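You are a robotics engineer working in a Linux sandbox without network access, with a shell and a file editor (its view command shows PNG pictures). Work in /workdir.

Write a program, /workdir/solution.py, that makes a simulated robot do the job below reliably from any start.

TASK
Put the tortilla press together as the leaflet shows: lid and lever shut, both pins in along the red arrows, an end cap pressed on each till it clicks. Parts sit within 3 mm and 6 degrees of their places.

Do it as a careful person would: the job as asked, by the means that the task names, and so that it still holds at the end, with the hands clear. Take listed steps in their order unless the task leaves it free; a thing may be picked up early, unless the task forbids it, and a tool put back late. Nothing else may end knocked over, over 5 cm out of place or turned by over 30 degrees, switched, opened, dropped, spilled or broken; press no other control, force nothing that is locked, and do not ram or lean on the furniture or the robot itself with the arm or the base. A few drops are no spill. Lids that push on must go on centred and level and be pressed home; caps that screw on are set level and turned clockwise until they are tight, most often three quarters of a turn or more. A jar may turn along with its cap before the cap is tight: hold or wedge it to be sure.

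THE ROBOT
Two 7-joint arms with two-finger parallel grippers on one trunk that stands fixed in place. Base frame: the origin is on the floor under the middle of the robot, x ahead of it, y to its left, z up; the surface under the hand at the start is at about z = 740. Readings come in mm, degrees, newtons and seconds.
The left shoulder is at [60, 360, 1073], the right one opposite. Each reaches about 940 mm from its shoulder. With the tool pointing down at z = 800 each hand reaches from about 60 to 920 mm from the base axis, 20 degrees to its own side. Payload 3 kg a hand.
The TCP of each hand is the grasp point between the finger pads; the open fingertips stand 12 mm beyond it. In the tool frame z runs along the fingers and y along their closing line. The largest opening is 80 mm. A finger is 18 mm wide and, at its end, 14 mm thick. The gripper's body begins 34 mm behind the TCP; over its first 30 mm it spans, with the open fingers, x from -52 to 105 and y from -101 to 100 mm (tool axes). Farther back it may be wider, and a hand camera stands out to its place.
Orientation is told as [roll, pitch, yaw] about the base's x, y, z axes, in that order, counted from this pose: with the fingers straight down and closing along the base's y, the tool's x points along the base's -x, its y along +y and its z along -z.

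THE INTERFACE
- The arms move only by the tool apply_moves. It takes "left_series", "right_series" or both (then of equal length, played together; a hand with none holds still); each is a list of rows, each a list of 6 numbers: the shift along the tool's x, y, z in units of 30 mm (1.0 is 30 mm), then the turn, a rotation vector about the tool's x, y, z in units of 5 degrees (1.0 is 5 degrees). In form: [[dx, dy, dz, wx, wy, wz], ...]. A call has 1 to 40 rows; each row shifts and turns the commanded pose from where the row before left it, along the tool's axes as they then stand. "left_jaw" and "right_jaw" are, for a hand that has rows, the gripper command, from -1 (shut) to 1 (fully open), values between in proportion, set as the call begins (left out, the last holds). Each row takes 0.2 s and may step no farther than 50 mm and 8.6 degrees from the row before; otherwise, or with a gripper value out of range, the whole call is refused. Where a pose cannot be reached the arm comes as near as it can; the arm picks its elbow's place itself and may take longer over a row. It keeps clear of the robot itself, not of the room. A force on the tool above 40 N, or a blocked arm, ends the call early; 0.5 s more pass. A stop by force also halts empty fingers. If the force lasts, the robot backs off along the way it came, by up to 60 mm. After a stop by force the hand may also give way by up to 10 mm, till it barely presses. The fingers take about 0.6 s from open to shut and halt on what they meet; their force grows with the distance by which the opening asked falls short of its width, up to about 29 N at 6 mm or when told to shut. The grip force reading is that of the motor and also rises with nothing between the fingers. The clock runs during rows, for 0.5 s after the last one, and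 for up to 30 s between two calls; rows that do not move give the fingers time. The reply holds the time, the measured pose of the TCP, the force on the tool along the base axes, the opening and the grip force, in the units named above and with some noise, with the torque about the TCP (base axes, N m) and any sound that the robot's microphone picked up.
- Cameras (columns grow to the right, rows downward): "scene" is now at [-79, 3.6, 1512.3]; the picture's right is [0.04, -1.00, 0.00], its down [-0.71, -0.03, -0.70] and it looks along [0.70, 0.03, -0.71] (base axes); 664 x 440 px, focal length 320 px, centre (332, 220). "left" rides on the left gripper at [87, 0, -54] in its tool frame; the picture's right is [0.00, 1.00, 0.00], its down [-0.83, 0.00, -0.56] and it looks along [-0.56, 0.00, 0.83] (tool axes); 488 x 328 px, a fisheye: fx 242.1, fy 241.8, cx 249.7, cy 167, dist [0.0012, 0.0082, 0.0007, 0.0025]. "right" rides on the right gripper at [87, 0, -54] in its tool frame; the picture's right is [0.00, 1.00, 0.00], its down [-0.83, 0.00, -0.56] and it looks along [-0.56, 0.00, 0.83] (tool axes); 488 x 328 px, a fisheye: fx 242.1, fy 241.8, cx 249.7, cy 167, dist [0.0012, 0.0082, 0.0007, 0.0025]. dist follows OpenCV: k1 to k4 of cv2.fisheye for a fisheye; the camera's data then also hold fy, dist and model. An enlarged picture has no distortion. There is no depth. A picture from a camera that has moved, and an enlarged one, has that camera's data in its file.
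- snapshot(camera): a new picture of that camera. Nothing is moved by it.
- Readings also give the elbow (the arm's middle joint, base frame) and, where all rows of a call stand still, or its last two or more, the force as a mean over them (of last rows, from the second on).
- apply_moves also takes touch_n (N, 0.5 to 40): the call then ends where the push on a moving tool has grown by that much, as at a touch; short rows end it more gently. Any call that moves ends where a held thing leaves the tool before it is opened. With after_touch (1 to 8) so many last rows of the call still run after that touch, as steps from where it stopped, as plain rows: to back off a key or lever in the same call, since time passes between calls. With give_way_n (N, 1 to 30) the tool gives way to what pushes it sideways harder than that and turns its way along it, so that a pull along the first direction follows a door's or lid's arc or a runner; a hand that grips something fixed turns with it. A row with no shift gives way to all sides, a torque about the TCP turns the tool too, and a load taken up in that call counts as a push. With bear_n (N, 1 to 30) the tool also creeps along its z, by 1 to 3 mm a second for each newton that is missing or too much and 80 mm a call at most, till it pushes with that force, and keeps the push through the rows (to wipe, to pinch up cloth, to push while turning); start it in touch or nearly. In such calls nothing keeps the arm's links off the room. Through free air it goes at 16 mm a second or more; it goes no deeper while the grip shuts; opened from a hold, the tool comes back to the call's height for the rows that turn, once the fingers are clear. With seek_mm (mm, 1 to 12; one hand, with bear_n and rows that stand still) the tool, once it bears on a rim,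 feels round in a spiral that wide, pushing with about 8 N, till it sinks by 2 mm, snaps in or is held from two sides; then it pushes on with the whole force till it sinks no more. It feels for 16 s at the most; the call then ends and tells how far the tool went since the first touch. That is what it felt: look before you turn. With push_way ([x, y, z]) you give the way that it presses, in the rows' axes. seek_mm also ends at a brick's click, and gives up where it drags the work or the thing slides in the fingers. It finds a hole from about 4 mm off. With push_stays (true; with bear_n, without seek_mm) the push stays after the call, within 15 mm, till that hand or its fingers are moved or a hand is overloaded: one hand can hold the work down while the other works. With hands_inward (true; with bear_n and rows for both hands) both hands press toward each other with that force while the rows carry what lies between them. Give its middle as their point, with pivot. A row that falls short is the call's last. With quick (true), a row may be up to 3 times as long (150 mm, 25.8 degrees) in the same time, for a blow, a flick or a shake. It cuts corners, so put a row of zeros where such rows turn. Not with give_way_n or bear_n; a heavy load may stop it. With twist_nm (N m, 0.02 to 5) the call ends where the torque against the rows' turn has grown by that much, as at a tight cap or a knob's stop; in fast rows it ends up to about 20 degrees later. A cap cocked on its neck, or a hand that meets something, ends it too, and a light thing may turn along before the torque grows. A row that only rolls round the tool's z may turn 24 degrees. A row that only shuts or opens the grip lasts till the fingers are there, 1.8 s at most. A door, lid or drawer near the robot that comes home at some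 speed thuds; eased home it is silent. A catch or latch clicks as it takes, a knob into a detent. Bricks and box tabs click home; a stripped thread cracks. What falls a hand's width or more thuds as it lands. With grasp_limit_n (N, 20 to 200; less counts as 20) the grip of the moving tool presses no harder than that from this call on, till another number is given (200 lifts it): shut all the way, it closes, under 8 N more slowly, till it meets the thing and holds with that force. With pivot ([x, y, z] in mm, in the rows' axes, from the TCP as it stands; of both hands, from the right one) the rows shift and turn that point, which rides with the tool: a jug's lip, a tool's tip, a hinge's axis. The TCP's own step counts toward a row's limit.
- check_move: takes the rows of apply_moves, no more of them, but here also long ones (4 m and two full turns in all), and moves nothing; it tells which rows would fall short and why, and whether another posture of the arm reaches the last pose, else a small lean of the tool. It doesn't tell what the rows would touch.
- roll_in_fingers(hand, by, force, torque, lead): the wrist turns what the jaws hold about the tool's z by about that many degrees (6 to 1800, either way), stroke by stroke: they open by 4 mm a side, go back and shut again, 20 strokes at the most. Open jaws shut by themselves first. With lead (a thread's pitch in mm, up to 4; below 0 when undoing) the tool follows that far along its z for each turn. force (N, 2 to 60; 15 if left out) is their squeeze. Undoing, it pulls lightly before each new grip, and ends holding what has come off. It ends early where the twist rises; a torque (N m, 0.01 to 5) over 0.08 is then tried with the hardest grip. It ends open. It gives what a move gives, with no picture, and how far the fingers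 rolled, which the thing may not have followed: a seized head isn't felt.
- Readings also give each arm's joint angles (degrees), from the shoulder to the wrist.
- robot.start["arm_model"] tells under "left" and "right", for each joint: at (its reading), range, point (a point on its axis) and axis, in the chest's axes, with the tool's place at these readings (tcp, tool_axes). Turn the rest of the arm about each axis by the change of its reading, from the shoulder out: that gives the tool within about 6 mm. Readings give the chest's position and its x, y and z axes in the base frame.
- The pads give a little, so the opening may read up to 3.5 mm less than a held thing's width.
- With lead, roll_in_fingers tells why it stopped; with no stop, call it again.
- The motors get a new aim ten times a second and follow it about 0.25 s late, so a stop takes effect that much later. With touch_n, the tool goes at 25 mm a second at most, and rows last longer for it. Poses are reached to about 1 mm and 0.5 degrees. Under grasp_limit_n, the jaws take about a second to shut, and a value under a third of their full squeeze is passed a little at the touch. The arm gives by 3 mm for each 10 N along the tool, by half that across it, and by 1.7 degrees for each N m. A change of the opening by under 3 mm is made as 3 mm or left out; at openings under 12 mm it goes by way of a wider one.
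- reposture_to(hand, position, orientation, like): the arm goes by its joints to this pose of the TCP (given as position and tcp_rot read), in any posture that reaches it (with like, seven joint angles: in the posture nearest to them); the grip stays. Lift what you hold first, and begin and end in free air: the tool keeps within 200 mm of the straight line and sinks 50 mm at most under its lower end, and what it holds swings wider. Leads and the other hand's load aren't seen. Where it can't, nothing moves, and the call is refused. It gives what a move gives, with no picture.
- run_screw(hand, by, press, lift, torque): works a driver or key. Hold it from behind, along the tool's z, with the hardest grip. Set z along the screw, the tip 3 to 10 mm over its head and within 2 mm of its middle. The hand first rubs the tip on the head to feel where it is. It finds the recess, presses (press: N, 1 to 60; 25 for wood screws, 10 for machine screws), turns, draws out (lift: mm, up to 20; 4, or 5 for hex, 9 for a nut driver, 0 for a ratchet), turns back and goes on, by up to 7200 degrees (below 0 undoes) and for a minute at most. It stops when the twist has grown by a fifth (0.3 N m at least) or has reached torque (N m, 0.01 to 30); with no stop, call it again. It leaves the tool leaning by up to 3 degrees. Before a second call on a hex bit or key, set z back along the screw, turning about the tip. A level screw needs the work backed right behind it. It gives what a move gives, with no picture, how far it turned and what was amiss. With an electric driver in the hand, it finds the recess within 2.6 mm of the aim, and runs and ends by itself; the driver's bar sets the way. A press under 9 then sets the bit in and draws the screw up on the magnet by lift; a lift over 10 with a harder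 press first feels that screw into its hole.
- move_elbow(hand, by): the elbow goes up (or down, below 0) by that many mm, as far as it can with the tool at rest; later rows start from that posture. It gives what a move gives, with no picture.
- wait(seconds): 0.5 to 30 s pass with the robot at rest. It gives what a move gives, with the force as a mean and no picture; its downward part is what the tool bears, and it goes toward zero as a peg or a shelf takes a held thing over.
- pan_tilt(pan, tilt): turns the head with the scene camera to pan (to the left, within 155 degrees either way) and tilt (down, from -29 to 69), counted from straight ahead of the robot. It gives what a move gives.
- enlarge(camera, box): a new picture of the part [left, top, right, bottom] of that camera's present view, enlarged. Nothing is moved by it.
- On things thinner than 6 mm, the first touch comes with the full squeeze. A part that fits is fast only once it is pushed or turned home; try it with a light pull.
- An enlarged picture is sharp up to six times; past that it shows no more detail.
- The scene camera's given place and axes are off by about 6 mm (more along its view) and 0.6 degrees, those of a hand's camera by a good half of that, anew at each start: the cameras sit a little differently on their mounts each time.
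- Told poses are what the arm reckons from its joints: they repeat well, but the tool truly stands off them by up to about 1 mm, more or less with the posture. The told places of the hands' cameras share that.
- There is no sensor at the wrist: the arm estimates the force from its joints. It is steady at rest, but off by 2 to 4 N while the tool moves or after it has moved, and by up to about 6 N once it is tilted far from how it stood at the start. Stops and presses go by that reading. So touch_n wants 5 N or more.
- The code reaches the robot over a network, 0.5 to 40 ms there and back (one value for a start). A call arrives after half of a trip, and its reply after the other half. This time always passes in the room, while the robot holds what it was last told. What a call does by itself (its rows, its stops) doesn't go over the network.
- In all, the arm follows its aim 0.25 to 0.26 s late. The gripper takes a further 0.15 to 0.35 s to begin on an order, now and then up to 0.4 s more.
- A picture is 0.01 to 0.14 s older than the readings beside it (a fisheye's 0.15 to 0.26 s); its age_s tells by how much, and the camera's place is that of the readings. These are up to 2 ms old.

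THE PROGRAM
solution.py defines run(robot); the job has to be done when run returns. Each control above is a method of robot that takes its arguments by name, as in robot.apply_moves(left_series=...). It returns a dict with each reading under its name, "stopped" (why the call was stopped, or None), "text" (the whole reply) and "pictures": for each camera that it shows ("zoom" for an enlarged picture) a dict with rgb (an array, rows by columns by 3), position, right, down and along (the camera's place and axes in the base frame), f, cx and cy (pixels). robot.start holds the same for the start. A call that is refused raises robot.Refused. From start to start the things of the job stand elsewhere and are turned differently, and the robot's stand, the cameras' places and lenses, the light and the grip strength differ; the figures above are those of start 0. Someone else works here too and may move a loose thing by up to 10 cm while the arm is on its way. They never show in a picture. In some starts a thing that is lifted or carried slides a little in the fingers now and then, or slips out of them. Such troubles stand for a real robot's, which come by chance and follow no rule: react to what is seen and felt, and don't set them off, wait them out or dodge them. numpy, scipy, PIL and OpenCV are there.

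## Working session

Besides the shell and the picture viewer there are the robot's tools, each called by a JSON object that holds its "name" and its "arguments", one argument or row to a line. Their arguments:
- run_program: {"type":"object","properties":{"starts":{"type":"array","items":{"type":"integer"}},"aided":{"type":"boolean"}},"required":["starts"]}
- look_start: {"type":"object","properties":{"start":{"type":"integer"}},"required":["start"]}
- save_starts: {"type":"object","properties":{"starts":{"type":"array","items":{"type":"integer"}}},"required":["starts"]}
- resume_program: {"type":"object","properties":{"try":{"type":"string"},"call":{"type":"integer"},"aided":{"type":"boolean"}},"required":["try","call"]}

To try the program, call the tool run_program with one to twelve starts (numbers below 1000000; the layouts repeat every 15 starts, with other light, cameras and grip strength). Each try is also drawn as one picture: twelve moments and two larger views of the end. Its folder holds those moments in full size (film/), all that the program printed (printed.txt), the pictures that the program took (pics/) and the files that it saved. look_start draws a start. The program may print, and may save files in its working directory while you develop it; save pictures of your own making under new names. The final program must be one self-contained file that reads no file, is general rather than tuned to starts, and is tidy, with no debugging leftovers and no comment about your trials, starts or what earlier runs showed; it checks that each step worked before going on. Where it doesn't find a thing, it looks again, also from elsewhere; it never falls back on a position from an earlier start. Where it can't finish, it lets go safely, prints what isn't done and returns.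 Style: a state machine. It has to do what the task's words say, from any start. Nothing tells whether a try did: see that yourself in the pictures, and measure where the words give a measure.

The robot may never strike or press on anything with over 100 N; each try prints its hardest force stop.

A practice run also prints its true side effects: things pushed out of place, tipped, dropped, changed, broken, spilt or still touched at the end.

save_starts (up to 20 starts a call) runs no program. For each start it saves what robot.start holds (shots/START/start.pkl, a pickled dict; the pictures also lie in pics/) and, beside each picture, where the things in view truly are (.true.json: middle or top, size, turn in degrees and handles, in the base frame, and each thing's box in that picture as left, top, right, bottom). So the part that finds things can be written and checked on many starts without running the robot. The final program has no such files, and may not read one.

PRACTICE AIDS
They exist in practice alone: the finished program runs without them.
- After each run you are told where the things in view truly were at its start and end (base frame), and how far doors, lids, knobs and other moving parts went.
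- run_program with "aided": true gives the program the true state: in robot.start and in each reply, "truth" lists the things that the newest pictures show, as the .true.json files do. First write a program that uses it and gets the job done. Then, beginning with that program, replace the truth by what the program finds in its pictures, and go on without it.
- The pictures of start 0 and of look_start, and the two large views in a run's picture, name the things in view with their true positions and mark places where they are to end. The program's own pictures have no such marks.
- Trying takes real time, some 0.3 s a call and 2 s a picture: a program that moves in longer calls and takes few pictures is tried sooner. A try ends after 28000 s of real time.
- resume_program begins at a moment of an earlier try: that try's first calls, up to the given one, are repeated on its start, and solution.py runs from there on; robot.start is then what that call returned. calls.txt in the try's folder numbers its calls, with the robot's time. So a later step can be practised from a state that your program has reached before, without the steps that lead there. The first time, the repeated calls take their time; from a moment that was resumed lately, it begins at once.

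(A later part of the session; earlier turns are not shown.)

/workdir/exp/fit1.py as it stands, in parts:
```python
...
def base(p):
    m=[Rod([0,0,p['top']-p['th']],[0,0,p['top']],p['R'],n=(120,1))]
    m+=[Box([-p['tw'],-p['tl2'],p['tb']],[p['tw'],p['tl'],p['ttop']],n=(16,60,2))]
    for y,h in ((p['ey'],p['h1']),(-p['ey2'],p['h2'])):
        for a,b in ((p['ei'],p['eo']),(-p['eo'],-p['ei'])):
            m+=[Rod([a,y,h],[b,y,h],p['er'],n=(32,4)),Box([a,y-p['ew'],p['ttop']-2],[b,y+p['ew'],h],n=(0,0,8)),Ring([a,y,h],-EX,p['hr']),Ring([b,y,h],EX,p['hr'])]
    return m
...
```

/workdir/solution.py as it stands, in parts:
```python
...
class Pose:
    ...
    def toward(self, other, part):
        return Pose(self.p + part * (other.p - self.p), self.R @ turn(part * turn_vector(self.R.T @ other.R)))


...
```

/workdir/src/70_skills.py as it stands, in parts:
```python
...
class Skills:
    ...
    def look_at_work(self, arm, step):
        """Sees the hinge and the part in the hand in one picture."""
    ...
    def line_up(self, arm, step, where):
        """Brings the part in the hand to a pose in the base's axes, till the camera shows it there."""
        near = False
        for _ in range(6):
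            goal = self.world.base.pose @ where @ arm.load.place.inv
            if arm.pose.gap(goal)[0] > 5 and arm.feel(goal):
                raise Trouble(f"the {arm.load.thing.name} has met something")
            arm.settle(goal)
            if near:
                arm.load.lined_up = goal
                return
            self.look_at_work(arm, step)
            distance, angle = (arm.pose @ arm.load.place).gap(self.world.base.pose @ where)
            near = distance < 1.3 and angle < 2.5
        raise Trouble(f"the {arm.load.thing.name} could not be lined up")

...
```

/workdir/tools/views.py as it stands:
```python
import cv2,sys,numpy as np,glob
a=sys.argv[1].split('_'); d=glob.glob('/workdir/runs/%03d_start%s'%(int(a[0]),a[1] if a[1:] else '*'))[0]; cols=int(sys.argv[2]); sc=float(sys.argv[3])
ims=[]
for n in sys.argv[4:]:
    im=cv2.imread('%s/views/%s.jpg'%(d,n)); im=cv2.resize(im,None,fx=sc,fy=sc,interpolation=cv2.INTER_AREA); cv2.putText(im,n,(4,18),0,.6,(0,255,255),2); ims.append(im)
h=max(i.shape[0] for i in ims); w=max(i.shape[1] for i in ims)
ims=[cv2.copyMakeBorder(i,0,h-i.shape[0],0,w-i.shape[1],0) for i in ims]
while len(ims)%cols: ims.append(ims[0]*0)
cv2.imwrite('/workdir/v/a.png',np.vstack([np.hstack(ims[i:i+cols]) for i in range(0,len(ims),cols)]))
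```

{"name": "run_program", "arguments": {
  "starts": [249,165,166,167,168,169,170,171,172,173,175,176],
  "aided": true
}}

```text
start 249: the program ran to its end; ended at 868 s after 535 calls; force stops 0; side effects: none; picture: runs/062_start249/film.png
truly, at the start (base frame, mm): press base middle [696.0, 95.0, 776.0], turned -59.0 degrees; press lid middle [772.0, 374.0, 753.0], turned 137.0 degrees; press lever middle [874.0, -268.0, 762.0], turned 13.0 degrees; hinge pin middle [668.0, -92.0, 770.0], turned -6.0 degrees; hinge pin middle [737.0, -99.0, 770.0], turned -6.0 degrees; end cap middle [591.0, 343.0, 769.0], turned 176.0 degrees; end cap middle [587.0, 283.0, 769.0], turned 176.0 degrees; cap rest middle [590.0, 313.0, 751.0], turned -94.0 degrees; pin rest middle [702.0, -98.0, 755.0], turned -96.0 degrees; lever rest middle [809.0, -276.0, 751.0], turned -57.0 degrees
truly, at the end (base frame, mm): press base middle [631.0, 151.0, 776.0], turned -109.0 degrees; press lid middle [646.0, 147.0, 781.0], turned -109.0 degrees; press lever middle [633.0, 151.0, 808.0], turned -109.0 degrees; hinge pin middle [725.0, 120.0, 782.0], turned -19.0 degrees; hinge pin middle [537.0, 183.0, 800.0], turned -19.0 degrees; end cap middle [548.0, 214.0, 800.0], turned 161.0 degrees; end cap middle [735.0, 151.0, 782.0], turned 161.0 degrees; cap rest middle [589.0, 313.0, 751.0], turned -94.0 degrees
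The lid lies 0.9 mm and the lever 0.2 mm off the middle.
The press is put together.

start 165: the program ran to its end; ended at 865 s after 542 calls; force stops 0; side effects: none; picture: runs/062_start165/film.png
truly, at the start (base frame, mm): press base middle [773.0, 83.0, 776.0], turned -74.0 degrees; press lid middle [771.0, 356.0, 753.0], turned -139.0 degrees; press lever middle [582.0, -324.0, 756.0], turned -156.0 degrees; hinge pin middle [781.0, -113.0, 770.0], turned 17.0 degrees; hinge pin middle [847.0, -92.0, 770.0], turned 17.0 degrees; end cap middle [574.0, 327.0, 769.0], turned 169.0 degrees; end cap middle [563.0, 269.0, 769.0], turned 169.0 degrees; lever rest middle [667.0, -282.0, 751.0], turned -123.0 degrees; cap rest middle [569.0, 298.0, 751.0], turned -101.0 degrees; pin rest middle [814.0, -105.0, 755.0], turned -73.0 degrees
truly, at the end (base frame, mm): press base middle [666.0, 61.0, 776.0], turned -99.0 degrees; press lid middle [681.0, 59.0, 781.0], turned -100.0 degrees; press lever middle [667.0, 61.0, 808.0], turned -100.0 degrees; hinge pin middle [764.0, 45.0, 782.0], turned -9.0 degrees; hinge pin middle [568.0, 78.0, 800.0], turned -9.0 degrees; end cap middle [574.0, 111.0, 800.0], turned 171.0 degrees; end cap middle [769.0, 78.0, 782.0], turned 171.0 degrees; cap rest middle [569.0, 298.0, 751.0], turned -101.0 degrees; lever rest middle [668.0, -282.0, 751.0], turned -123.0 degrees
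Setback: the lid had to be laid down elsewhere first.
The lid lies 0.4 mm and the lever 1.2 mm off the middle.
The press is put together.

start 166: the program ran to its end; ended at 942 s after 587 calls; force stops 0; side effects: none; picture: runs/062_start166/film.png
truly, at the start (base frame, mm): press base middle [695.0, 24.0, 776.0], turned 93.0 degrees; press lid middle [830.0, 322.0, 753.0], turned 38.0 degrees; press lever middle [839.0, -282.0, 762.0], turned 115.0 degrees; hinge pin middle [740.0, -150.0, 770.0], turned -3.0 degrees; hinge pin middle [809.0, -154.0, 770.0], turned -3.0 degrees; end cap middle [649.0, 369.0, 769.0], turned 159.0 degrees; end cap middle [627.0, 313.0, 769.0], turned 159.0 degrees; cap rest middle [639.0, 341.0, 751.0], turned -111.0 degrees; lever rest middle [743.0, -269.0, 751.0], turned -98.0 degrees; pin rest middle [774.0, -155.0, 755.0], turned -93.0 degrees
truly, at the end (base frame, mm): press base middle [666.0, 42.0, 776.0], turned -109.0 degrees; press lid middle [681.0, 38.0, 781.0], turned -109.0 degrees; press lever middle [667.0, 43.0, 808.0], turned -109.0 degrees; hinge pin middle [760.0, 11.0, 782.0], turned -19.0 degrees; hinge pin middle [572.0, 75.0, 800.0], turned -19.0 degrees; end cap middle [770.0, 42.0, 782.0], turned 161.0 degrees; end cap middle [583.0, 106.0, 800.0], turned 161.0 degrees; cap rest middle [638.0, 341.0, 751.0], turned -112.0 degrees
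Setback: the lever slipped out of the right hand.
The lid lies 0.9 mm and the lever 0.6 mm off the middle.
The press is put together.

start 167: the program ran to its end; ended at 811 s after 505 calls; force stops 0; side effects: none; picture: runs/062_start167/film.png
truly, at the start (base frame, mm): press base middle [727.0, 147.0, 776.0], turned 0.0 degrees; press lid middle [764.0, 426.0, 753.0], turned 88.0 degrees; press lever middle [678.0, -259.0, 760.0], turned 104.0 degrees; hinge pin middle [610.0, -33.0, 770.0], turned -2.0 degrees; hinge pin middle [680.0, -35.0, 770.0], turned -2.0 degrees; end cap middle [596.0, 389.0, 769.0], turned 164.0 degrees; end cap middle [579.0, 332.0, 769.0], turned 164.0 degrees; cap rest middle [588.0, 360.0, 751.0], turned -106.0 degrees; lever rest middle [663.0, -199.0, 751.0], turned -109.0 degrees; pin rest middle [644.0, -36.0, 755.0], turned -92.0 degrees
truly, at the end (base frame, mm): press base middle [664.0, 116.0, 776.0], turned -99.0 degrees; press lid middle [680.0, 114.0, 781.0], turned -99.0 degrees; press lever middle [666.0, 117.0, 808.0], turned -99.0 degrees; hinge pin middle [567.0, 132.0, 800.0], turned -9.0 degrees; hinge pin middle [762.0, 101.0, 782.0], turned -9.0 degrees; end cap middle [572.0, 165.0, 800.0], turned 171.0 degrees; end cap middle [767.0, 134.0, 782.0], turned 171.0 degrees; cap rest middle [587.0, 361.0, 751.0], turned -107.0 degrees; yellow tin middle [650.0, -730.0, 749.0], turned -84.0 degrees
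The lid lies 0.2 mm and the lever 0.7 mm off the middle.
The press is put together.

start 168: the program ran to its end; ended at 861 s after 529 calls; force stops 0; side effects: none; picture: runs/062_start168/film.png
truly, at the start (base frame, mm): press base middle [784.0, 144.0, 776.0], turned -97.0 degrees; press lid middle [809.0, 424.0, 753.0], turned 158.0 degrees; press lever middle [801.0, -328.0, 755.0], turned -37.0 degrees; hinge pin middle [720.0, -69.0, 770.0], turned 2.0 degrees; hinge pin middle [790.0, -66.0, 770.0], turned 2.0 degrees; end cap middle [570.0, 332.0, 769.0], turned 173.0 degrees; end cap middle [562.0, 272.0, 769.0], turned 173.0 degrees; lever rest middle [830.0, -312.0, 751.0], turned -113.0 degrees; pin rest middle [754.0, -70.0, 755.0], turned -88.0 degrees; cap rest middle [567.0, 302.0, 751.0], turned -97.0 degrees
truly, at the end (base frame, mm): press base middle [629.0, 134.0, 776.0], turned -109.0 degrees; press lid middle [643.0, 128.0, 781.0], turned -108.0 degrees; press lever middle [630.0, 133.0, 808.0], turned -110.0 degrees; hinge pin middle [723.0, 103.0, 782.0], turned -19.0 degrees; hinge pin middle [535.0, 167.0, 800.0], turned -19.0 degrees; end cap middle [546.0, 198.0, 800.0], turned 161.0 degrees; end cap middle [733.0, 134.0, 782.0], turned -19.0 degrees; cap rest middle [567.0, 302.0, 751.0], turned -97.0 degrees
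The lid lies 1.0 mm and the lever 1.4 mm off the middle.
The press is put together.

start 169: the program ran to its end; ended at 920 s after 599 calls; force stops 0; side effects: none; picture: runs/062_start169/film.png
truly, at the start (base frame, mm): press base middle [741.0, 70.0, 776.0], turned -94.0 degrees; press lid middle [734.0, 292.0, 753.0], turned -175.0 degrees; press lever middle [654.0, -312.0, 756.0], turned -117.0 degrees; hinge pin middle [701.0, -109.0, 770.0], turned -17.0 degrees; hinge pin middle [768.0, -129.0, 770.0], turned -17.0 degrees; end cap middle [569.0, 359.0, 769.0], turned -173.0 degrees; end cap middle [577.0, 299.0, 769.0], turned -173.0 degrees; lever rest middle [710.0, -238.0, 751.0], turned -87.0 degrees; cap rest middle [574.0, 329.0, 751.0], turned -82.0 degrees; pin rest middle [733.0, -121.0, 755.0], turned -107.0 degrees
truly, at the end (base frame, mm): press base middle [665.0, 59.0, 776.0], turned -99.0 degrees; press lid middle [680.0, 58.0, 781.0], turned -99.0 degrees; press lever middle [666.0, 60.0, 808.0], turned -99.0 degrees; hinge pin middle [763.0, 44.0, 782.0], turned -9.0 degrees; hinge pin middle [567.0, 75.0, 800.0], turned -9.0 degrees; end cap middle [572.0, 107.0, 800.0], turned 170.0 degrees; end cap middle [768.0, 76.0, 782.0], turned 170.0 degrees; cap rest middle [571.0, 329.0, 751.0], turned -82.0 degrees
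Setback: the lever could not be lined up.
The lid lies 0.6 mm and the lever 0.5 mm off the middle.
The press is put together.

start 170: the program ran to its end; ended at 960 s after 597 calls; force stops 0; side effects: none; picture: runs/062_start170/film.png
truly, at the start (base frame, mm): press base middle [697.0, 47.0, 776.0], turned 86.0 degrees; press lid middle [787.0, 282.0, 753.0], turned 50.0 degrees; press lever middle [830.0, -179.0, 758.0], turned 9.0 degrees; hinge pin middle [653.0, -136.0, 770.0], turned 19.0 degrees; hinge pin middle [720.0, -114.0, 770.0], turned 19.0 degrees; end cap middle [580.0, 319.0, 769.0], turned -179.0 degrees; end cap middle [581.0, 259.0, 769.0], turned -179.0 degrees; cap rest middle [581.0, 289.0, 751.0], turned -89.0 degrees; pin rest middle [687.0, -128.0, 755.0], turned -71.0 degrees; lever rest middle [757.0, -310.0, 751.0], turned -72.0 degrees
truly, at the end (base frame, mm): press base middle [664.0, 59.0, 776.0], turned -100.0 degrees; press lid middle [680.0, 57.0, 781.0], turned -99.0 degrees; press lever middle [665.0, 59.0, 808.0], turned -100.0 degrees; hinge pin middle [566.0, 76.0, 800.0], turned -10.0 degrees; hinge pin middle [762.0, 43.0, 782.0], turned -10.0 degrees; end cap middle [572.0, 108.0, 800.0], turned 170.0 degrees; end cap middle [767.0, 75.0, 782.0], turned 170.0 degrees; cap rest middle [581.0, 289.0, 751.0], turned -89.0 degrees
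Setback: the lid is not where it was seen.
Setback: the lever is -0.9 mm out, 2.6 mm aside and 0.3 degrees off.
The lid lies 0.0 mm and the lever 0.4 mm off the middle.
The press is put together.

start 171: the program ran to its end; ended at 807 s after 514 calls; force stops 0; side effects: none; picture: runs/062_start171/film.png
truly, at the start (base frame, mm): press base middle [808.0, 80.0, 776.0], turned -44.0 degrees; press lid middle [881.0, 397.0, 753.0], turned 71.0 degrees; press lever middle [795.0, -360.0, 756.0], turned -55.0 degrees; hinge pin middle [740.0, -129.0, 770.0], turned 6.0 degrees; hinge pin middle [810.0, -122.0, 770.0], turned 6.0 degrees; end cap middle [685.0, 375.0, 769.0], turned 163.0 degrees; end cap middle [668.0, 317.0, 769.0], turned 163.0 degrees; cap rest middle [677.0, 346.0, 751.0], turned -107.0 degrees; pin rest middle [775.0, -128.0, 755.0], turned -84.0 degrees; lever rest middle [827.0, -270.0, 751.0], turned -105.0 degrees
truly, at the end (base frame, mm): press base middle [720.0, 59.0, 776.0], turned -98.0 degrees; press lid middle [736.0, 57.0, 781.0], turned -98.0 degrees; press lever middle [722.0, 60.0, 808.0], turned -99.0 degrees; hinge pin middle [818.0, 45.0, 782.0], turned -8.0 degrees; hinge pin middle [622.0, 73.0, 800.0], turned -8.0 degrees; end cap middle [627.0, 106.0, 800.0], turned 172.0 degrees; end cap middle [823.0, 78.0, 782.0], turned 172.0 degrees; cap rest middle [676.0, 346.0, 751.0], turned -107.0 degrees
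The lid lies 0.2 mm and the lever 0.3 mm off the middle.
The press is put together.

start 172: the program ran to its end; ended at 910 s after 596 calls; force stops 0; side effects: none; picture: runs/062_start172/film.png
truly, at the start (base frame, mm): press base middle [691.0, 65.0, 776.0], turned 90.0 degrees; press lid middle [787.0, 381.0, 753.0], turned -63.0 degrees; press lever middle [570.0, -357.0, 756.0], turned 26.0 degrees; hinge pin middle [660.0, -152.0, 770.0], turned 27.0 degrees; hinge pin middle [722.0, -119.0, 770.0], turned 27.0 degrees; end cap middle [610.0, 379.0, 769.0], turned 178.0 degrees; end cap middle [608.0, 319.0, 769.0], turned 178.0 degrees; lever rest middle [661.0, -312.0, 751.0], turned -112.0 degrees; pin rest middle [691.0, -138.0, 755.0], turned -62.0 degrees; cap rest middle [610.0, 349.0, 751.0], turned -92.0 degrees; leaflet middle [957.0, -40.0, 873.0], turned -90.0 degrees
truly, at the end (base frame, mm): press base middle [629.0, 114.0, 776.0], turned -99.0 degrees; press lid middle [645.0, 113.0, 781.0], turned -99.0 degrees; press lever middle [630.0, 114.0, 808.0], turned -100.0 degrees; hinge pin middle [531.0, 130.0, 800.0], turned -9.0 degrees; hinge pin middle [727.0, 99.0, 782.0], turned -9.0 degrees; end cap middle [537.0, 163.0, 800.0], turned 170.0 degrees; end cap middle [732.0, 132.0, 782.0], turned 170.0 degrees; cap rest middle [609.0, 349.0, 751.0], turned -91.0 degrees; lever rest middle [661.0, -312.0, 751.0], turned -112.0 degrees
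Setback: the lid slipped out of the left hand.
Setback: the lid slipped out of the left hand.
The lid lies 1.4 mm and the lever 0.9 mm off the middle.
The press is put together.

start 173: the program ran to its end; ended at 851 s after 555 calls; force stops 0; side effects: none; picture: runs/062_start173/film.png
truly, at the start (base frame, mm): press base middle [708.0, 105.0, 776.0], turned -88.0 degrees; press lid middle [817.0, 413.0, 753.0], turned 65.0 degrees; press lever middle [824.0, -191.0, 756.0], turned 172.0 degrees; hinge pin middle [675.0, -180.0, 770.0], turned 32.0 degrees; hinge pin middle [734.0, -143.0, 770.0], turned 32.0 degrees; end cap middle [612.0, 296.0, 769.0], turned -175.0 degrees; end cap middle [617.0, 236.0, 769.0], turned -175.0 degrees; cap rest middle [615.0, 266.0, 751.0], turned -85.0 degrees; pin rest middle [705.0, -164.0, 755.0], turned -58.0 degrees; lever rest middle [733.0, -306.0, 751.0], turned -102.0 degrees
truly, at the end (base frame, mm): press base middle [646.0, 97.0, 776.0], turned -99.0 degrees; press lid middle [661.0, 94.0, 781.0], turned -99.0 degrees; press lever middle [647.0, 97.0, 808.0], turned -99.0 degrees; hinge pin middle [548.0, 113.0, 800.0], turned -9.0 degrees; hinge pin middle [744.0, 82.0, 782.0], turned -9.0 degrees; end cap middle [553.0, 145.0, 800.0], turned 171.0 degrees; end cap middle [749.0, 114.0, 782.0], turned 171.0 degrees; cap rest middle [615.0, 266.0, 751.0], turned -85.0 degrees; lever rest middle [733.0, -306.0, 751.0], turned -102.0 degrees
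Setback: the lever had to be laid down elsewhere first.
The lid lies 0.3 mm and the lever 0.1 mm off the middle.
The press is put together.

start 175: the program ran to its end; ended at 823 s after 521 calls; force stops 0; side effects: none; picture: runs/062_start175/film.png
truly, at the start (base frame, mm): press base middle [727.0, 59.0, 776.0], turned 88.0 degrees; press lid middle [811.0, 302.0, 753.0], turned -87.0 degrees; press lever middle [712.0, -249.0, 762.0], turned -82.0 degrees; hinge pin middle [654.0, -121.0, 770.0], turned 9.0 degrees; hinge pin middle [723.0, -110.0, 770.0], turned 9.0 degrees; end cap middle [650.0, 334.0, 769.0], turned 161.0 degrees; end cap middle [631.0, 277.0, 769.0], turned 161.0 degrees; cap rest middle [642.0, 305.0, 751.0], turned -109.0 degrees; lever rest middle [718.0, -280.0, 751.0], turned -64.0 degrees; pin rest middle [689.0, -118.0, 755.0], turned -81.0 degrees
truly, at the end (base frame, mm): press base middle [667.0, 77.0, 776.0], turned -108.0 degrees; press lid middle [682.0, 72.0, 781.0], turned -108.0 degrees; press lever middle [668.0, 77.0, 808.0], turned -108.0 degrees; hinge pin middle [573.0, 108.0, 800.0], turned -18.0 degrees; hinge pin middle [761.0, 46.0, 782.0], turned -18.0 degrees; end cap middle [583.0, 139.0, 800.0], turned 162.0 degrees; end cap middle [771.0, 77.0, 782.0], turned 161.0 degrees; cap rest middle [642.0, 305.0, 751.0], turned -109.0 degrees
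The lid lies 0.5 mm and the lever 0.2 mm off the middle.
The press is put together.

start 176: the program ran to its end; ended at 783 s after 498 calls; force stops 0; side effects: none; picture: runs/062_start176/film.png
truly, at the start (base frame, mm): press base middle [724.0, 103.0, 776.0], turned -101.0 degrees; press lid middle [791.0, 362.0, 753.0], turned 93.0 degrees; press lever middle [789.0, -313.0, 765.0], turned -13.0 degrees; hinge pin middle [712.0, -98.0, 770.0], turned -8.0 degrees; hinge pin middle [782.0, -108.0, 770.0], turned -8.0 degrees; end cap middle [589.0, 351.0, 769.0], turned -178.0 degrees; end cap middle [591.0, 291.0, 769.0], turned -178.0 degrees; lever rest middle [783.0, -266.0, 751.0], turned -64.0 degrees; pin rest middle [746.0, -105.0, 755.0], turned -98.0 degrees; cap rest middle [591.0, 321.0, 751.0], turned -88.0 degrees
truly, at the end (base frame, mm): press base middle [649.0, 116.0, 776.0], turned -119.0 degrees; press lid middle [663.0, 109.0, 781.0], turned -119.0 degrees; press lever middle [650.0, 114.0, 808.0], turned -120.0 degrees; hinge pin middle [735.0, 68.0, 782.0], turned -30.0 degrees; hinge pin middle [563.0, 165.0, 800.0], turned -30.0 degrees; end cap middle [579.0, 194.0, 800.0], turned 150.0 degrees; end cap middle [752.0, 96.0, 782.0], turned -29.0 degrees; cap rest middle [588.0, 320.0, 751.0], turned -89.0 degrees; yellow tin middle [650.0, -780.0, 749.0], turned -84.0 degrees
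The lid lies 0.9 mm and the lever 1.2 mm off the middle.
The press is put together.
```

```bash
cd /workdir; for d in runs/062_*; do echo "== $d"; grep -E "BIAS|PRESSED|heard" $d/log.txt | cut -c1-150; done
```

```text
== runs/062_start165
  434   BIAS 1.2
  498   ! {'heard': 'snap'}
  501   PRESSED True [('pin', 89), ('cap', 89)] [4.77 4.03 0.49]
  753   BIAS -2.2
  813   ! {'heard': 'snap'}
  817   PRESSED True [('pin', 91), ('cap', 91)] [4.81 6.56 4.13]
== runs/062_start166
  395   BIAS -2.6
  459   ! {'heard': 'snap'}
  463   PRESSED True [('pin', 91), ('cap', 92)] [0.08 7.02 3.57]
  875   BIAS -3.4
  916   ! {'heard': 'snap'}
  920   PRESSED True [('pin', 91), ('cap', 94)] [1.76 4.33 4.26]
== runs/062_start167
  383   BIAS 1.8
  447   ! {'heard': 'snap'}
  453   PRESSED True [('pin', 89), ('cap', 89)] [ 1.65  2.97 -4.02]
  719   BIAS -2.6
  779   ! {'heard': 'snap'}
  784   PRESSED True [('pin', 91), ('cap', 92)] [-2.73  2.33  1.23]
== runs/062_start168
  364   BIAS -2.2
  417   ! {'heard': 'snap'}
  421   PRESSED True [('pin', 91), ('cap', 94)] [ 0.18  3.45 -0.33]
  715   BIAS -2.6
  765   ! {'heard': 'snap'}
  769   PRESSED True [('pin', 91), ('cap', 93)] [0.43 2.36 2.4 ]
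== runs/062_start169
  403   BIAS 1.2
  461   ! {'heard': 'snap'}
  466   PRESSED True [('pin', 90), ('cap', 90)] [-0.42  1.89  0.76]
  841   BIAS -2.6
  912   ! {'heard': 'snap'}
  916   PRESSED True [('pin', 91), ('cap', 91)] [0.57 1.35 3.82]
== runs/062_start170
  450   BIAS 1.8
  503   ! {'heard': 'snap'}
  509   PRESSED True [('pin', 89), ('cap', 89)] [ 0.26  0.62 -1.  ]
  863   BIAS 1.2
  912   ! {'heard': 'snap'}
  915   PRESSED True [('pin', 89), ('cap', 89)] [ 2.04  2.13 -0.62]
== runs/062_start171
  367   BIAS -3.0
  448   PRESSED False [('pin', 91), ('cap', 98)] [-0.73  6.12  3.37]
  465   ! {'heard': 'snap'}
  469   PRESSED True [('pin', 91), ('cap', 91)] [1.82 3.88 2.77]
  714   BIAS 1.8
  766   ! {'heard': 'snap'}
  770   PRESSED True [('pin', 89), ('cap', 87)] [-0.8   2.66 -4.24]
== runs/062_start172
  475   BIAS -2.2
  543   ! {'heard': 'snap'}
  547   PRESSED True [('pin', 91), ('cap', 94)] [0.63 4.58 1.38]
  798   BIAS 1.2
  849   ! {'heard': 'snap'}
  853   PRESSED True [('pin', 89), ('cap', 89)] [-1.27  1.67 -3.89]
== runs/062_start173
  346   BIAS -3.4
  426   ! {'heard': 'snap'}
  429   PRESSED True [('pin', 91), ('cap', 91)] [-0.16  4.53  2.71]
  707   BIAS 1.2
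  760   ! {'heard': 'snap'}
  765   PRESSED True [('pin', 90), ('cap', 91)] [ 0.71  1.39 -2.78]
== runs/062_start175
  374   BIAS -3.4
  454   PRESSED False [('pin', 91), ('cap', 99)] [3.59 3.3  2.26]
  469   ! {'heard': 'snap'}
  474   PRESSED True [('pin', 91), ('cap', 91)] [2.44 2.9  6.4 ]
  735   BIAS -3.0
  798   ! {'heard': 'snap'}
  802   PRESSED True [('pin', 91), ('cap', 91)] [-0.04  1.39  3.75]
== runs/062_start176
  350   BIAS -3.0
  416   ! {'heard': 'snap'}
  419   PRESSED True [('pin', 91), ('cap', 93)] [3.23 3.56 3.74]
  647   BIAS 1.2
  702   ! {'heard': 'snap'}
  707   PRESSED True [('pin', 89), ('cap', 89)] [ 3.76  3.28 -0.95]
== runs/062_start249
  413   BIAS -2.6
  482   PRESSED False [('pin', 91), ('cap', 97)] [2.49 4.01 3.51]
  499   ! {'heard': 'snap'}
  504   PRESSED True [('pin', 91), ('cap', 91)] [2.39 3.18 4.3 ]
  744   BIAS -3.4
  824   PRESSED False [('pin', 91), ('cap', 96)] [1.62 1.31 4.1 ]
  840   ! {'heard': 'snap'}
  844   PRESSED True [('pin', 91), ('cap', 92)] [3.61 1.85 5.41]
```

```bash
cd /workdir && grep -n -B32 -A3 "could not be lined" runs/062_start169/log.txt | cut -c1-190; echo; grep -n -B14 -A3 "mm aside" runs/062_start170/log.txt | cut -c1-220
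```

```text
356-  524   feel right (597.1, -283.0, 785.0 | 177.9, 9.2, 152.2)  e [0.2 0.9 0.5] F [-0.86  1.15 -0.04]
357-  524 SET_DOWN done 3 call 338 MB 190
358-  529   travel right (602.1, 68.4, 881.0 | 179.8, 10.3, 170.8) e [ 1.4 -0.7 -0.8]
359-  533    fit v[55] LEVER 0.77
360-  533   load (-0.2, 0.1, 0.1 | -2.6, -0.1, -0.1) lever truth-est [-1.9  0.9 -4.5] basez 740.3
361-  533    fit v[55] BASE 0.67 315mm d(0.4,0.0)
362-  533   ears [-0.2 -0.3 -0.1]
363-  538   feel right (601.9, 68.7, 837.7 | 179.9, 12.6, 170.8)  e [-0.  -0.4 -0.1] F [-1.48 -0.6  -0.3 ]
364-  546    fit v[56] LEVER 0.74
365-  546   load (-0.1, -0.3, 0.4 | -6.2, -0.4, 0.3) lever truth-est [-1.4  0.5  1.8] basez 740.2
366-  546    fit v[56] BASE 0.71 294mm d(0.2,0.0)
367-  546   ears [-0.2 -0.3  0.1]
368-  556    fit v[57] LEVER 0.78
369-  556   load (-0.2, -0.0, 0.3 | -2.6, -0.4, -0.1) lever truth-est [-1.1  0.4 -4.3] basez 740.4
370-  556    fit v[57] BASE 0.69 310mm d(0.2,0.0)
371-  556   ears [-0.2 -0.2 -0. ]
372-  568    fit v[58] LEVER 0.73
373-  568   load (-0.0, 0.1, 0.2 | -6.1, -0.3, 0.4) lever truth-est [-1.7  0.   1.9] basez 740.3
374-  568    fit v[58] BASE 0.72 295mm d(0.1,0.0)
375-  568   ears [-0.2 -0.2  0.1]
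376-  578    fit v[59] LEVER 0.77
377-  578   load (-0.2, 0.1, 0.2 | -3.0, -0.1, -0.1) lever truth-est [-1.   0.3 -3.3] basez 740.4
378-  578    fit v[59] BASE 0.71 310mm d(0.2,0.0)
379-  578   ears [-0.3 -0.1  0.1]
380-  590    fit v[60] LEVER 0.74
381-  590   load (-0.1, 0.1, 0.2 | -6.3, -0.4, 0.3) lever truth-est [-2.1  0.6  2. ] basez 740.4
382-  590    fit v[60] BASE 0.68 302mm d(0.2,0.0)
383-  590   ears [-0.1 -0.1  0.1]
384-  602    fit v[61] LEVER 0.77
385-  602   load (-0.2, 0.3, -0.0 | -3.1, -0.0, -0.1) lever truth-est [-1.9  0.5 -3.6] basez 740.4
386-  602    fit v[61] BASE 0.68 308mm d(0.4,0.0)
387-  602   ears [-0.3 -0.2 -0.2]
388:  602 >> Setback: the lever could not be lined up.
389-  602 RECOVER done 3 call 377 MB 190
390-  607   feel right (601.4, 68.5, 889.8 | 179.3, 16.2, 170.3)  e [ 0.  -1.1  0.5] F [-0.1  -0.29  1.07]
391-  607 SURVEY done 3 call 378 MB 190

389-  608    fit v[64] LEVER 0.74
390-  608   load (0.1, 0.5, -1.0 | 0.2, 0.0, 0.1) lever truth-est [ 0.6 -0.7 -1.5] basez 740.5
391-  608    fit v[64] BASE 0.56 146mm d(0.2,0.0)
392-  608   ears [0.  1.4 0.2]
393-  619   ! {'stopped': 'stopped in row 10 (right hand): the force on the tool changed by as mu'}
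394-  619   feel right (620.2, 66.5, 807.3 | -180.0, -0.2, 170.6) touch e [0.3 0.2 2.1] F [ 1.15 -1.6   4.53]
395-  620   jaws right 28 27.6
396-  623 CHECK done 3 call 379 MB 210
397-  625   travel right (567.7, 50.3, 938.1 | -180.0, 0.0, -154.3) e [ 0.4  0.1 -0.1]
398-  628   travel right (575.5, 98.5, 938.1 | 180.0, 0.0, 135.7) e [-0.8 -0.3 -0.1]
399-  630    fit v[65, 66] BASE 0.72 1811mm d(0.4,0.1) LID 0.78 1343mm d(0.2,0.2) PIN 0.64 54mm d(0.3,0.0) CAP 0.78 87mm d(0.3,0.0) LEVER 0.58 901mm d(2.1,0.4)
400-  630    fit v[65, 66] BASE 0.72 1801mm d(0.1,0.0) LID 0.78 1338mm d(0.2,0.0) PIN 0.64 54mm d(0.4,0.1) CAP 0.80 87mm d(0.3,0.1) LEVER 0.60 898mm d(0.6,0.2)
401-  630   press (665.2, 59.3, 740.4 | 0.0, -0.0, -99.4) truth-est [-0.2 -0.4 -0.4] (-0.1, 0.0, 28.1 | -0.0, -0.0, 0.3)
402-  630   seated lever True (-0.3, -97.8, 60.1 | -0.1, 0.0, -0.3) [-0.9  2.6  0.3]
403:  630 >> Setback: the lever is -0.9 mm out, 2.6 mm aside and 0.3 degrees off.
404-  630 PLAN done 3 call 385 MB 210
405-  630 FETCH done 3 call 385 MB 210
406-  635   travel left (597.4, 92.7, 960.2 | 180.0, 0.0, 153.5) e [-0.5 -0.4  0.5]
```

```bash
cd /workdir && sed -n '391,440p' runs/062_start169/log.txt | cut -c1-170 | grep -v "BASE"; python3 tools/views.py 062_start169 2 1.5 56 57
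```

```text
  607 SURVEY done 3 call 378 MB 190
  616   reposture right 595.2 [-1.920e+01 -1.610e+01 -4.000e-01  1.395e+02 -1.000e-01  5.660e+01
 -1.960e+01]
  628 CALIBRATE done 3 call 388 MB 203
  628 RESUME done 3 call 388 MB 203
  637   travel left (599.3, 91.7, 959.9 | 180.0, 0.0, 153.6) e [ 2.   0.5 -0.8]
  640    fit v[64] PRESS 0.79 1799mm d(1.7,0.2)
  640    fit v[64] PRESS 0.55 1826mm d(2.5,0.1)
  640   press (666.1, 59.1, 740.2 | 0.0, -0.0, -99.1) truth-est [-0.2 -0.2 -0.2] (-0.6, 0.1, 28.0 | -0.0, 0.0, 0.0)
  644 SET_DOWN done 3 call 392 MB 203
  651   travel right (600.8, 69.4, 878.7 | 180.0, 13.1, 171.1) e [-0.2 -0.   0.1]
  655    fit v[65] LEVER 0.74
  655   load (-0.1, -0.2, 0.4 | -6.5, -0.5, 0.3) lever truth-est [-1.   0.3  2.6] basez 740.2
  655   ears [ 0.5  0.4 -0.2]
  660   feel right (601.1, 68.6, 839.5 | 179.5, 16.5, 170.5)  e [ 0.4  0.3 -0.4] F [-0.38  0.93 -0.12]
  670    fit v[66] LEVER 0.77
  670   load (-0.2, 0.0, 0.4 | -3.0, -0.1, -0.1) lever truth-est [-1.5  1.5 -4.2] basez 740.0
  670   ears [0.6 0.6 0.1]
  680    fit v[67] LEVER 0.74
  680   load (-0.2, -0.1, 0.5 | -3.5, -0.3, -0.1) lever truth-est [-0.9  0.8 -3.5] basez 740.3
  680   ears [0.3 1.  0.2]
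  691   ! {'stopped': 'stopped in row 10 (right hand): the force on the tool changed by as mu'}
  691   feel right (602.1, 68.9, 808.0 | 179.7, 13.5, 171.0) touch e [0.9 0.6 3.4] F [-2.17 -2.07  6.93]
  692   jaws right 28 28.4
  694 CHECK done 3 call 416 MB 203
  696   travel right (569.3, 49.6, 938.0 | -180.0, 0.0, -154.1) e [-0.3 -0.  -0.1]
  699   travel right (577.0, 97.8, 938.0 | 180.0, 0.0, 135.9) e [ 0.1 -0.2 -0.5]
  701   press (667.7, 58.0, 740.3 | 0.0, -0.0, -99.3) truth-est [-1.7  0.8 -0.3] (-0.4, -0.1, 28.1 | 0.0, 0.0, 0.1)
  701   seated lever True (-0.6, -99.9, 60.4 | -0.4, -0.1, 0.1) [-0.6  0.8  0.4]
  701 PLAN done 4 call 422 MB 203
  701 FETCH done 4 call 422 MB 203
  703   travel right (745.4, -140.1, 882.0 | -180.0, 0.0, -162.2) e [-0.4 -0.2 -0. ]
  707   travel right (747.0, -119.5, 882.0 | 180.0, 0.0, 153.1) e [ 0.3  0.1 -0.6]
  709    fit v[70, 71] PIN 0.84 414mm d(0.5,4.9)
  709    fit v[70, 71] PIN 0.85 414mm d(0.1,0.2)
  709    fit v[70, 71] PIN 0.85 414mm d(4.0,0.3)
  709    fit v[70, 71] PIN 0.85 414mm d(4.0,0.3)
  709    fit v[70, 71] PIN 0.85 414mm d(0.1,3.9)
  709    fit v[70, 71] PIN 0.84 414mm d(0.1,4.1)
  709    fit v[70, 71] PIN 0.60 388mm d(4.8,5.1)
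  709    fit v[70, 71] PIN 0.62 392mm d(0.5,1.9)
  709    fit v[70, 71] PIN 0.63 392mm d(5.7,6.8)
  709    fit v[70, 71] PIN 0.61 411mm d(3.6,5.9)Traceback (most recent call last):
  File "/workdir/tools/views.py", line 2, in <module>
    a=sys.argv[1].split('_'); d=glob.glob('/workdir/runs/%03d_start%s'%(int(a[0]),a[1] if a[1:] else '*'))[0]; cols=int(sys.argv[2]); sc=float(sys.argv[3])
                                ~~~~~~~~~~~~~~~~~~~~~~~~~~~~~~~~~~~~~~~~~~~~~~~~~~~~~~~~~~~~~~~~~~~~~~~~~~^^^
IndexError: list index out of range
```

View /workdir/v/a.png

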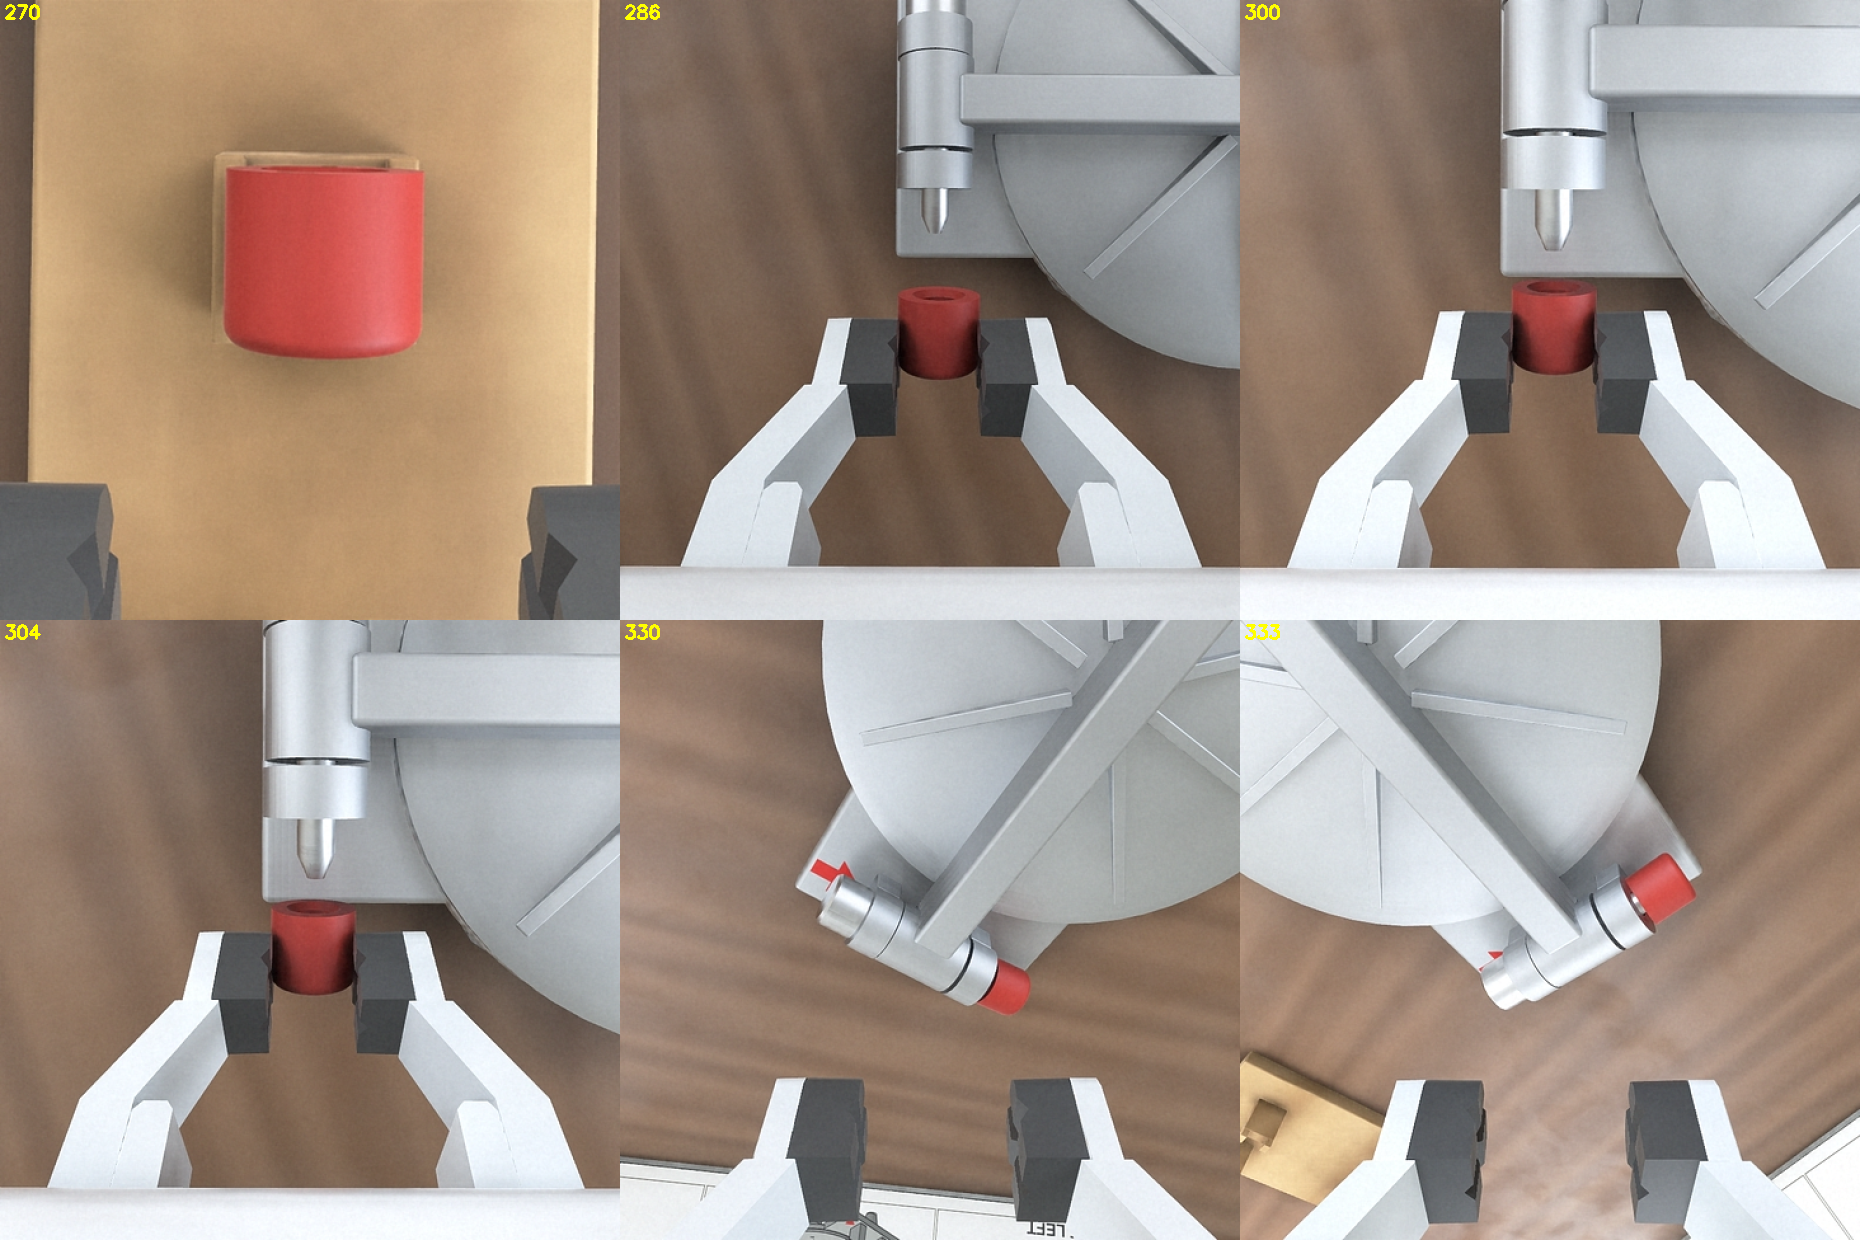

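```bash
cd /workdir && python3 tools/views.py 62_169 2 1.5 56 57
```

```text
(no output)
```

View /workdir/v/a.png

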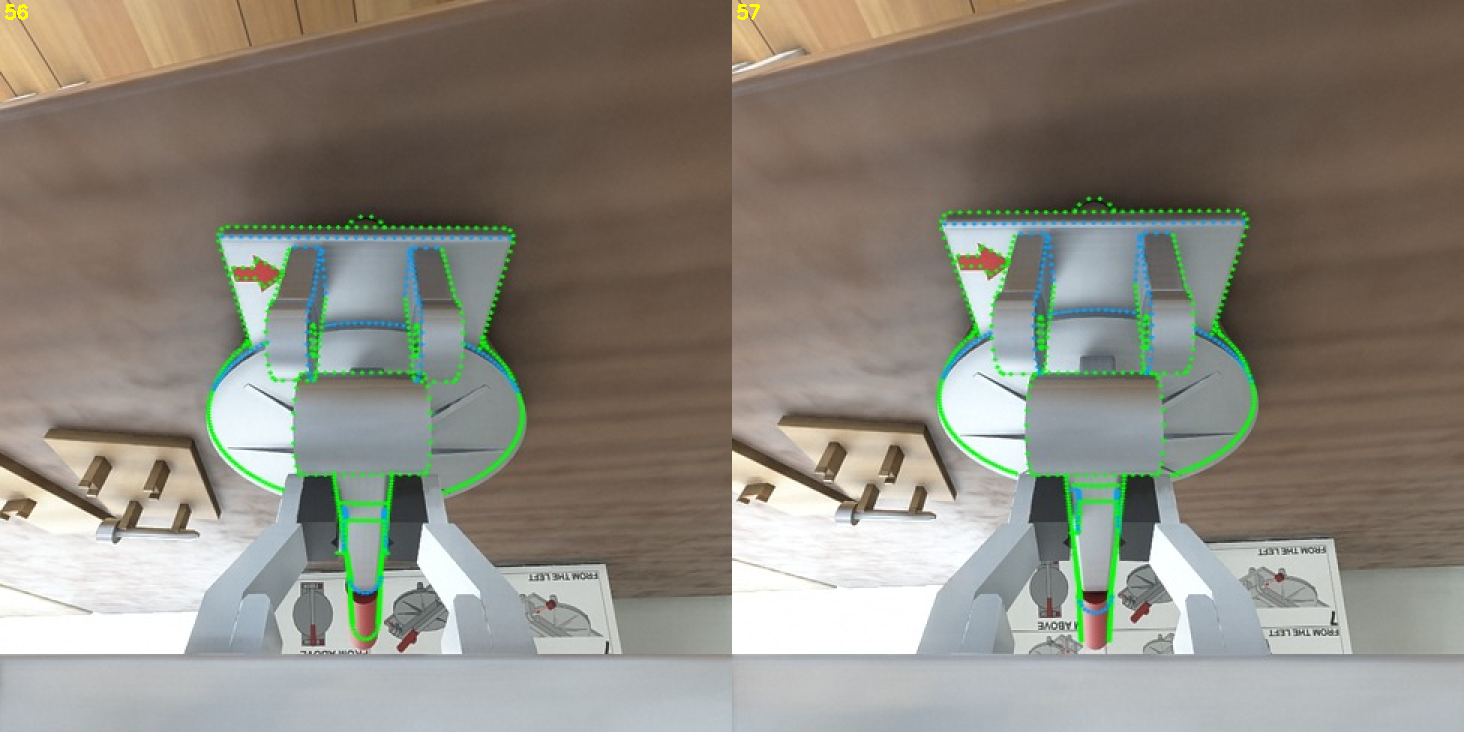

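```bash
cd /workdir && python3 - <<'E'
import sys; sys.path.insert(0,'tools'); from ed import sub
sub('src/70_skills.py','''        for _ in range(6):
            goal = self.world.base.pose @ where @ arm.load.place.inv
''','''        for weight in (1, 1, 0.5, 0.5, 0.5, 0.5):       # of each new look; fits that swing to and fro are averaged
            place = arm.load.place
            goal = self.world.base.pose @ where @ place.inv
''')
sub('src/70_skills.py','''            self.look_at_work(arm, step)
            distance, angle = (arm.pose''','''            self.look_at_work(arm, step)
            arm.load.place = place.toward(arm.load.place, weight)
            distance, angle = (arm.pose''')
E
diff -r src src_056; tools/build.sh final; awk 'length>125' solution.py | wc -l; python3 -m pyflakes solution.py 2>&1 | head; cp -r src src_063; cp solution.py data/final_063.py
```

```text
diff -r src/70_skills.py src_056/70_skills.py
283,285c283,284
<         for weight in (1, 1, 0.5, 0.5, 0.5, 0.5):       # of each new look; fits that swing to and fro are averaged
<             place = arm.load.place
<             goal = self.world.base.pose @ where @ place.inv
---
>         for _ in range(6):
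>             goal = self.world.base.pose @ where @ arm.load.place.inv
293d291
<             arm.load.place = place.toward(arm.load.place, weight)
373a372
>         self.rig.sounds.clear()
394,406d392
< 
<     def press_home(self, arm):
<         """Presses the cap in a hand till it clicks, and tells whether it did.
< 
<         A cap that has tipped in the fingers does not click; rocked with little force, it is straightened by the pin.
<         """
<         place = arm.load.place
<         for rocks in ((), (11, -11), (6,)):
<             for angle in rocks:
<                 arm.play([[0, 0, 0, *(angle / 20 * place.R[:, 0])]] * 4, pivot=place.p.tolist())
<             if self.press_together(21):
<                 return True
<         return False
diff -r src/80_job.py src_056/80_job.py
269c269
<         for rise in (0.7, 2.5, -1.5):
---
>         for rise in (0, 2.5, -2.5):
272d271
<             self.rig.sounds.clear()
274c273
<             if self.short_of(arm, step) < 6 and self.press_home(arm):
---
>             if self.short_of(arm, step) < 6:
276c275
<             arm.feel(arm.load.lined_up, 10)
---
>             arm.shift(world.base.pose.R @ unit(step.out) * (norm(step.out) - self.short_of(arm, step)), 4)
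278,279c277,278
<             raise Trouble("the cap does not click onto the pin")
<         self.presses, self.clicked = 1, True
---
>             raise Trouble("the cap does not go onto the pin")
>         self.presses, self.clicked = 1, self.press_together(21)
292d290
<         self.rig.sounds.clear()
2198 solution.py
0
python3.13: No module named pyflakes
```

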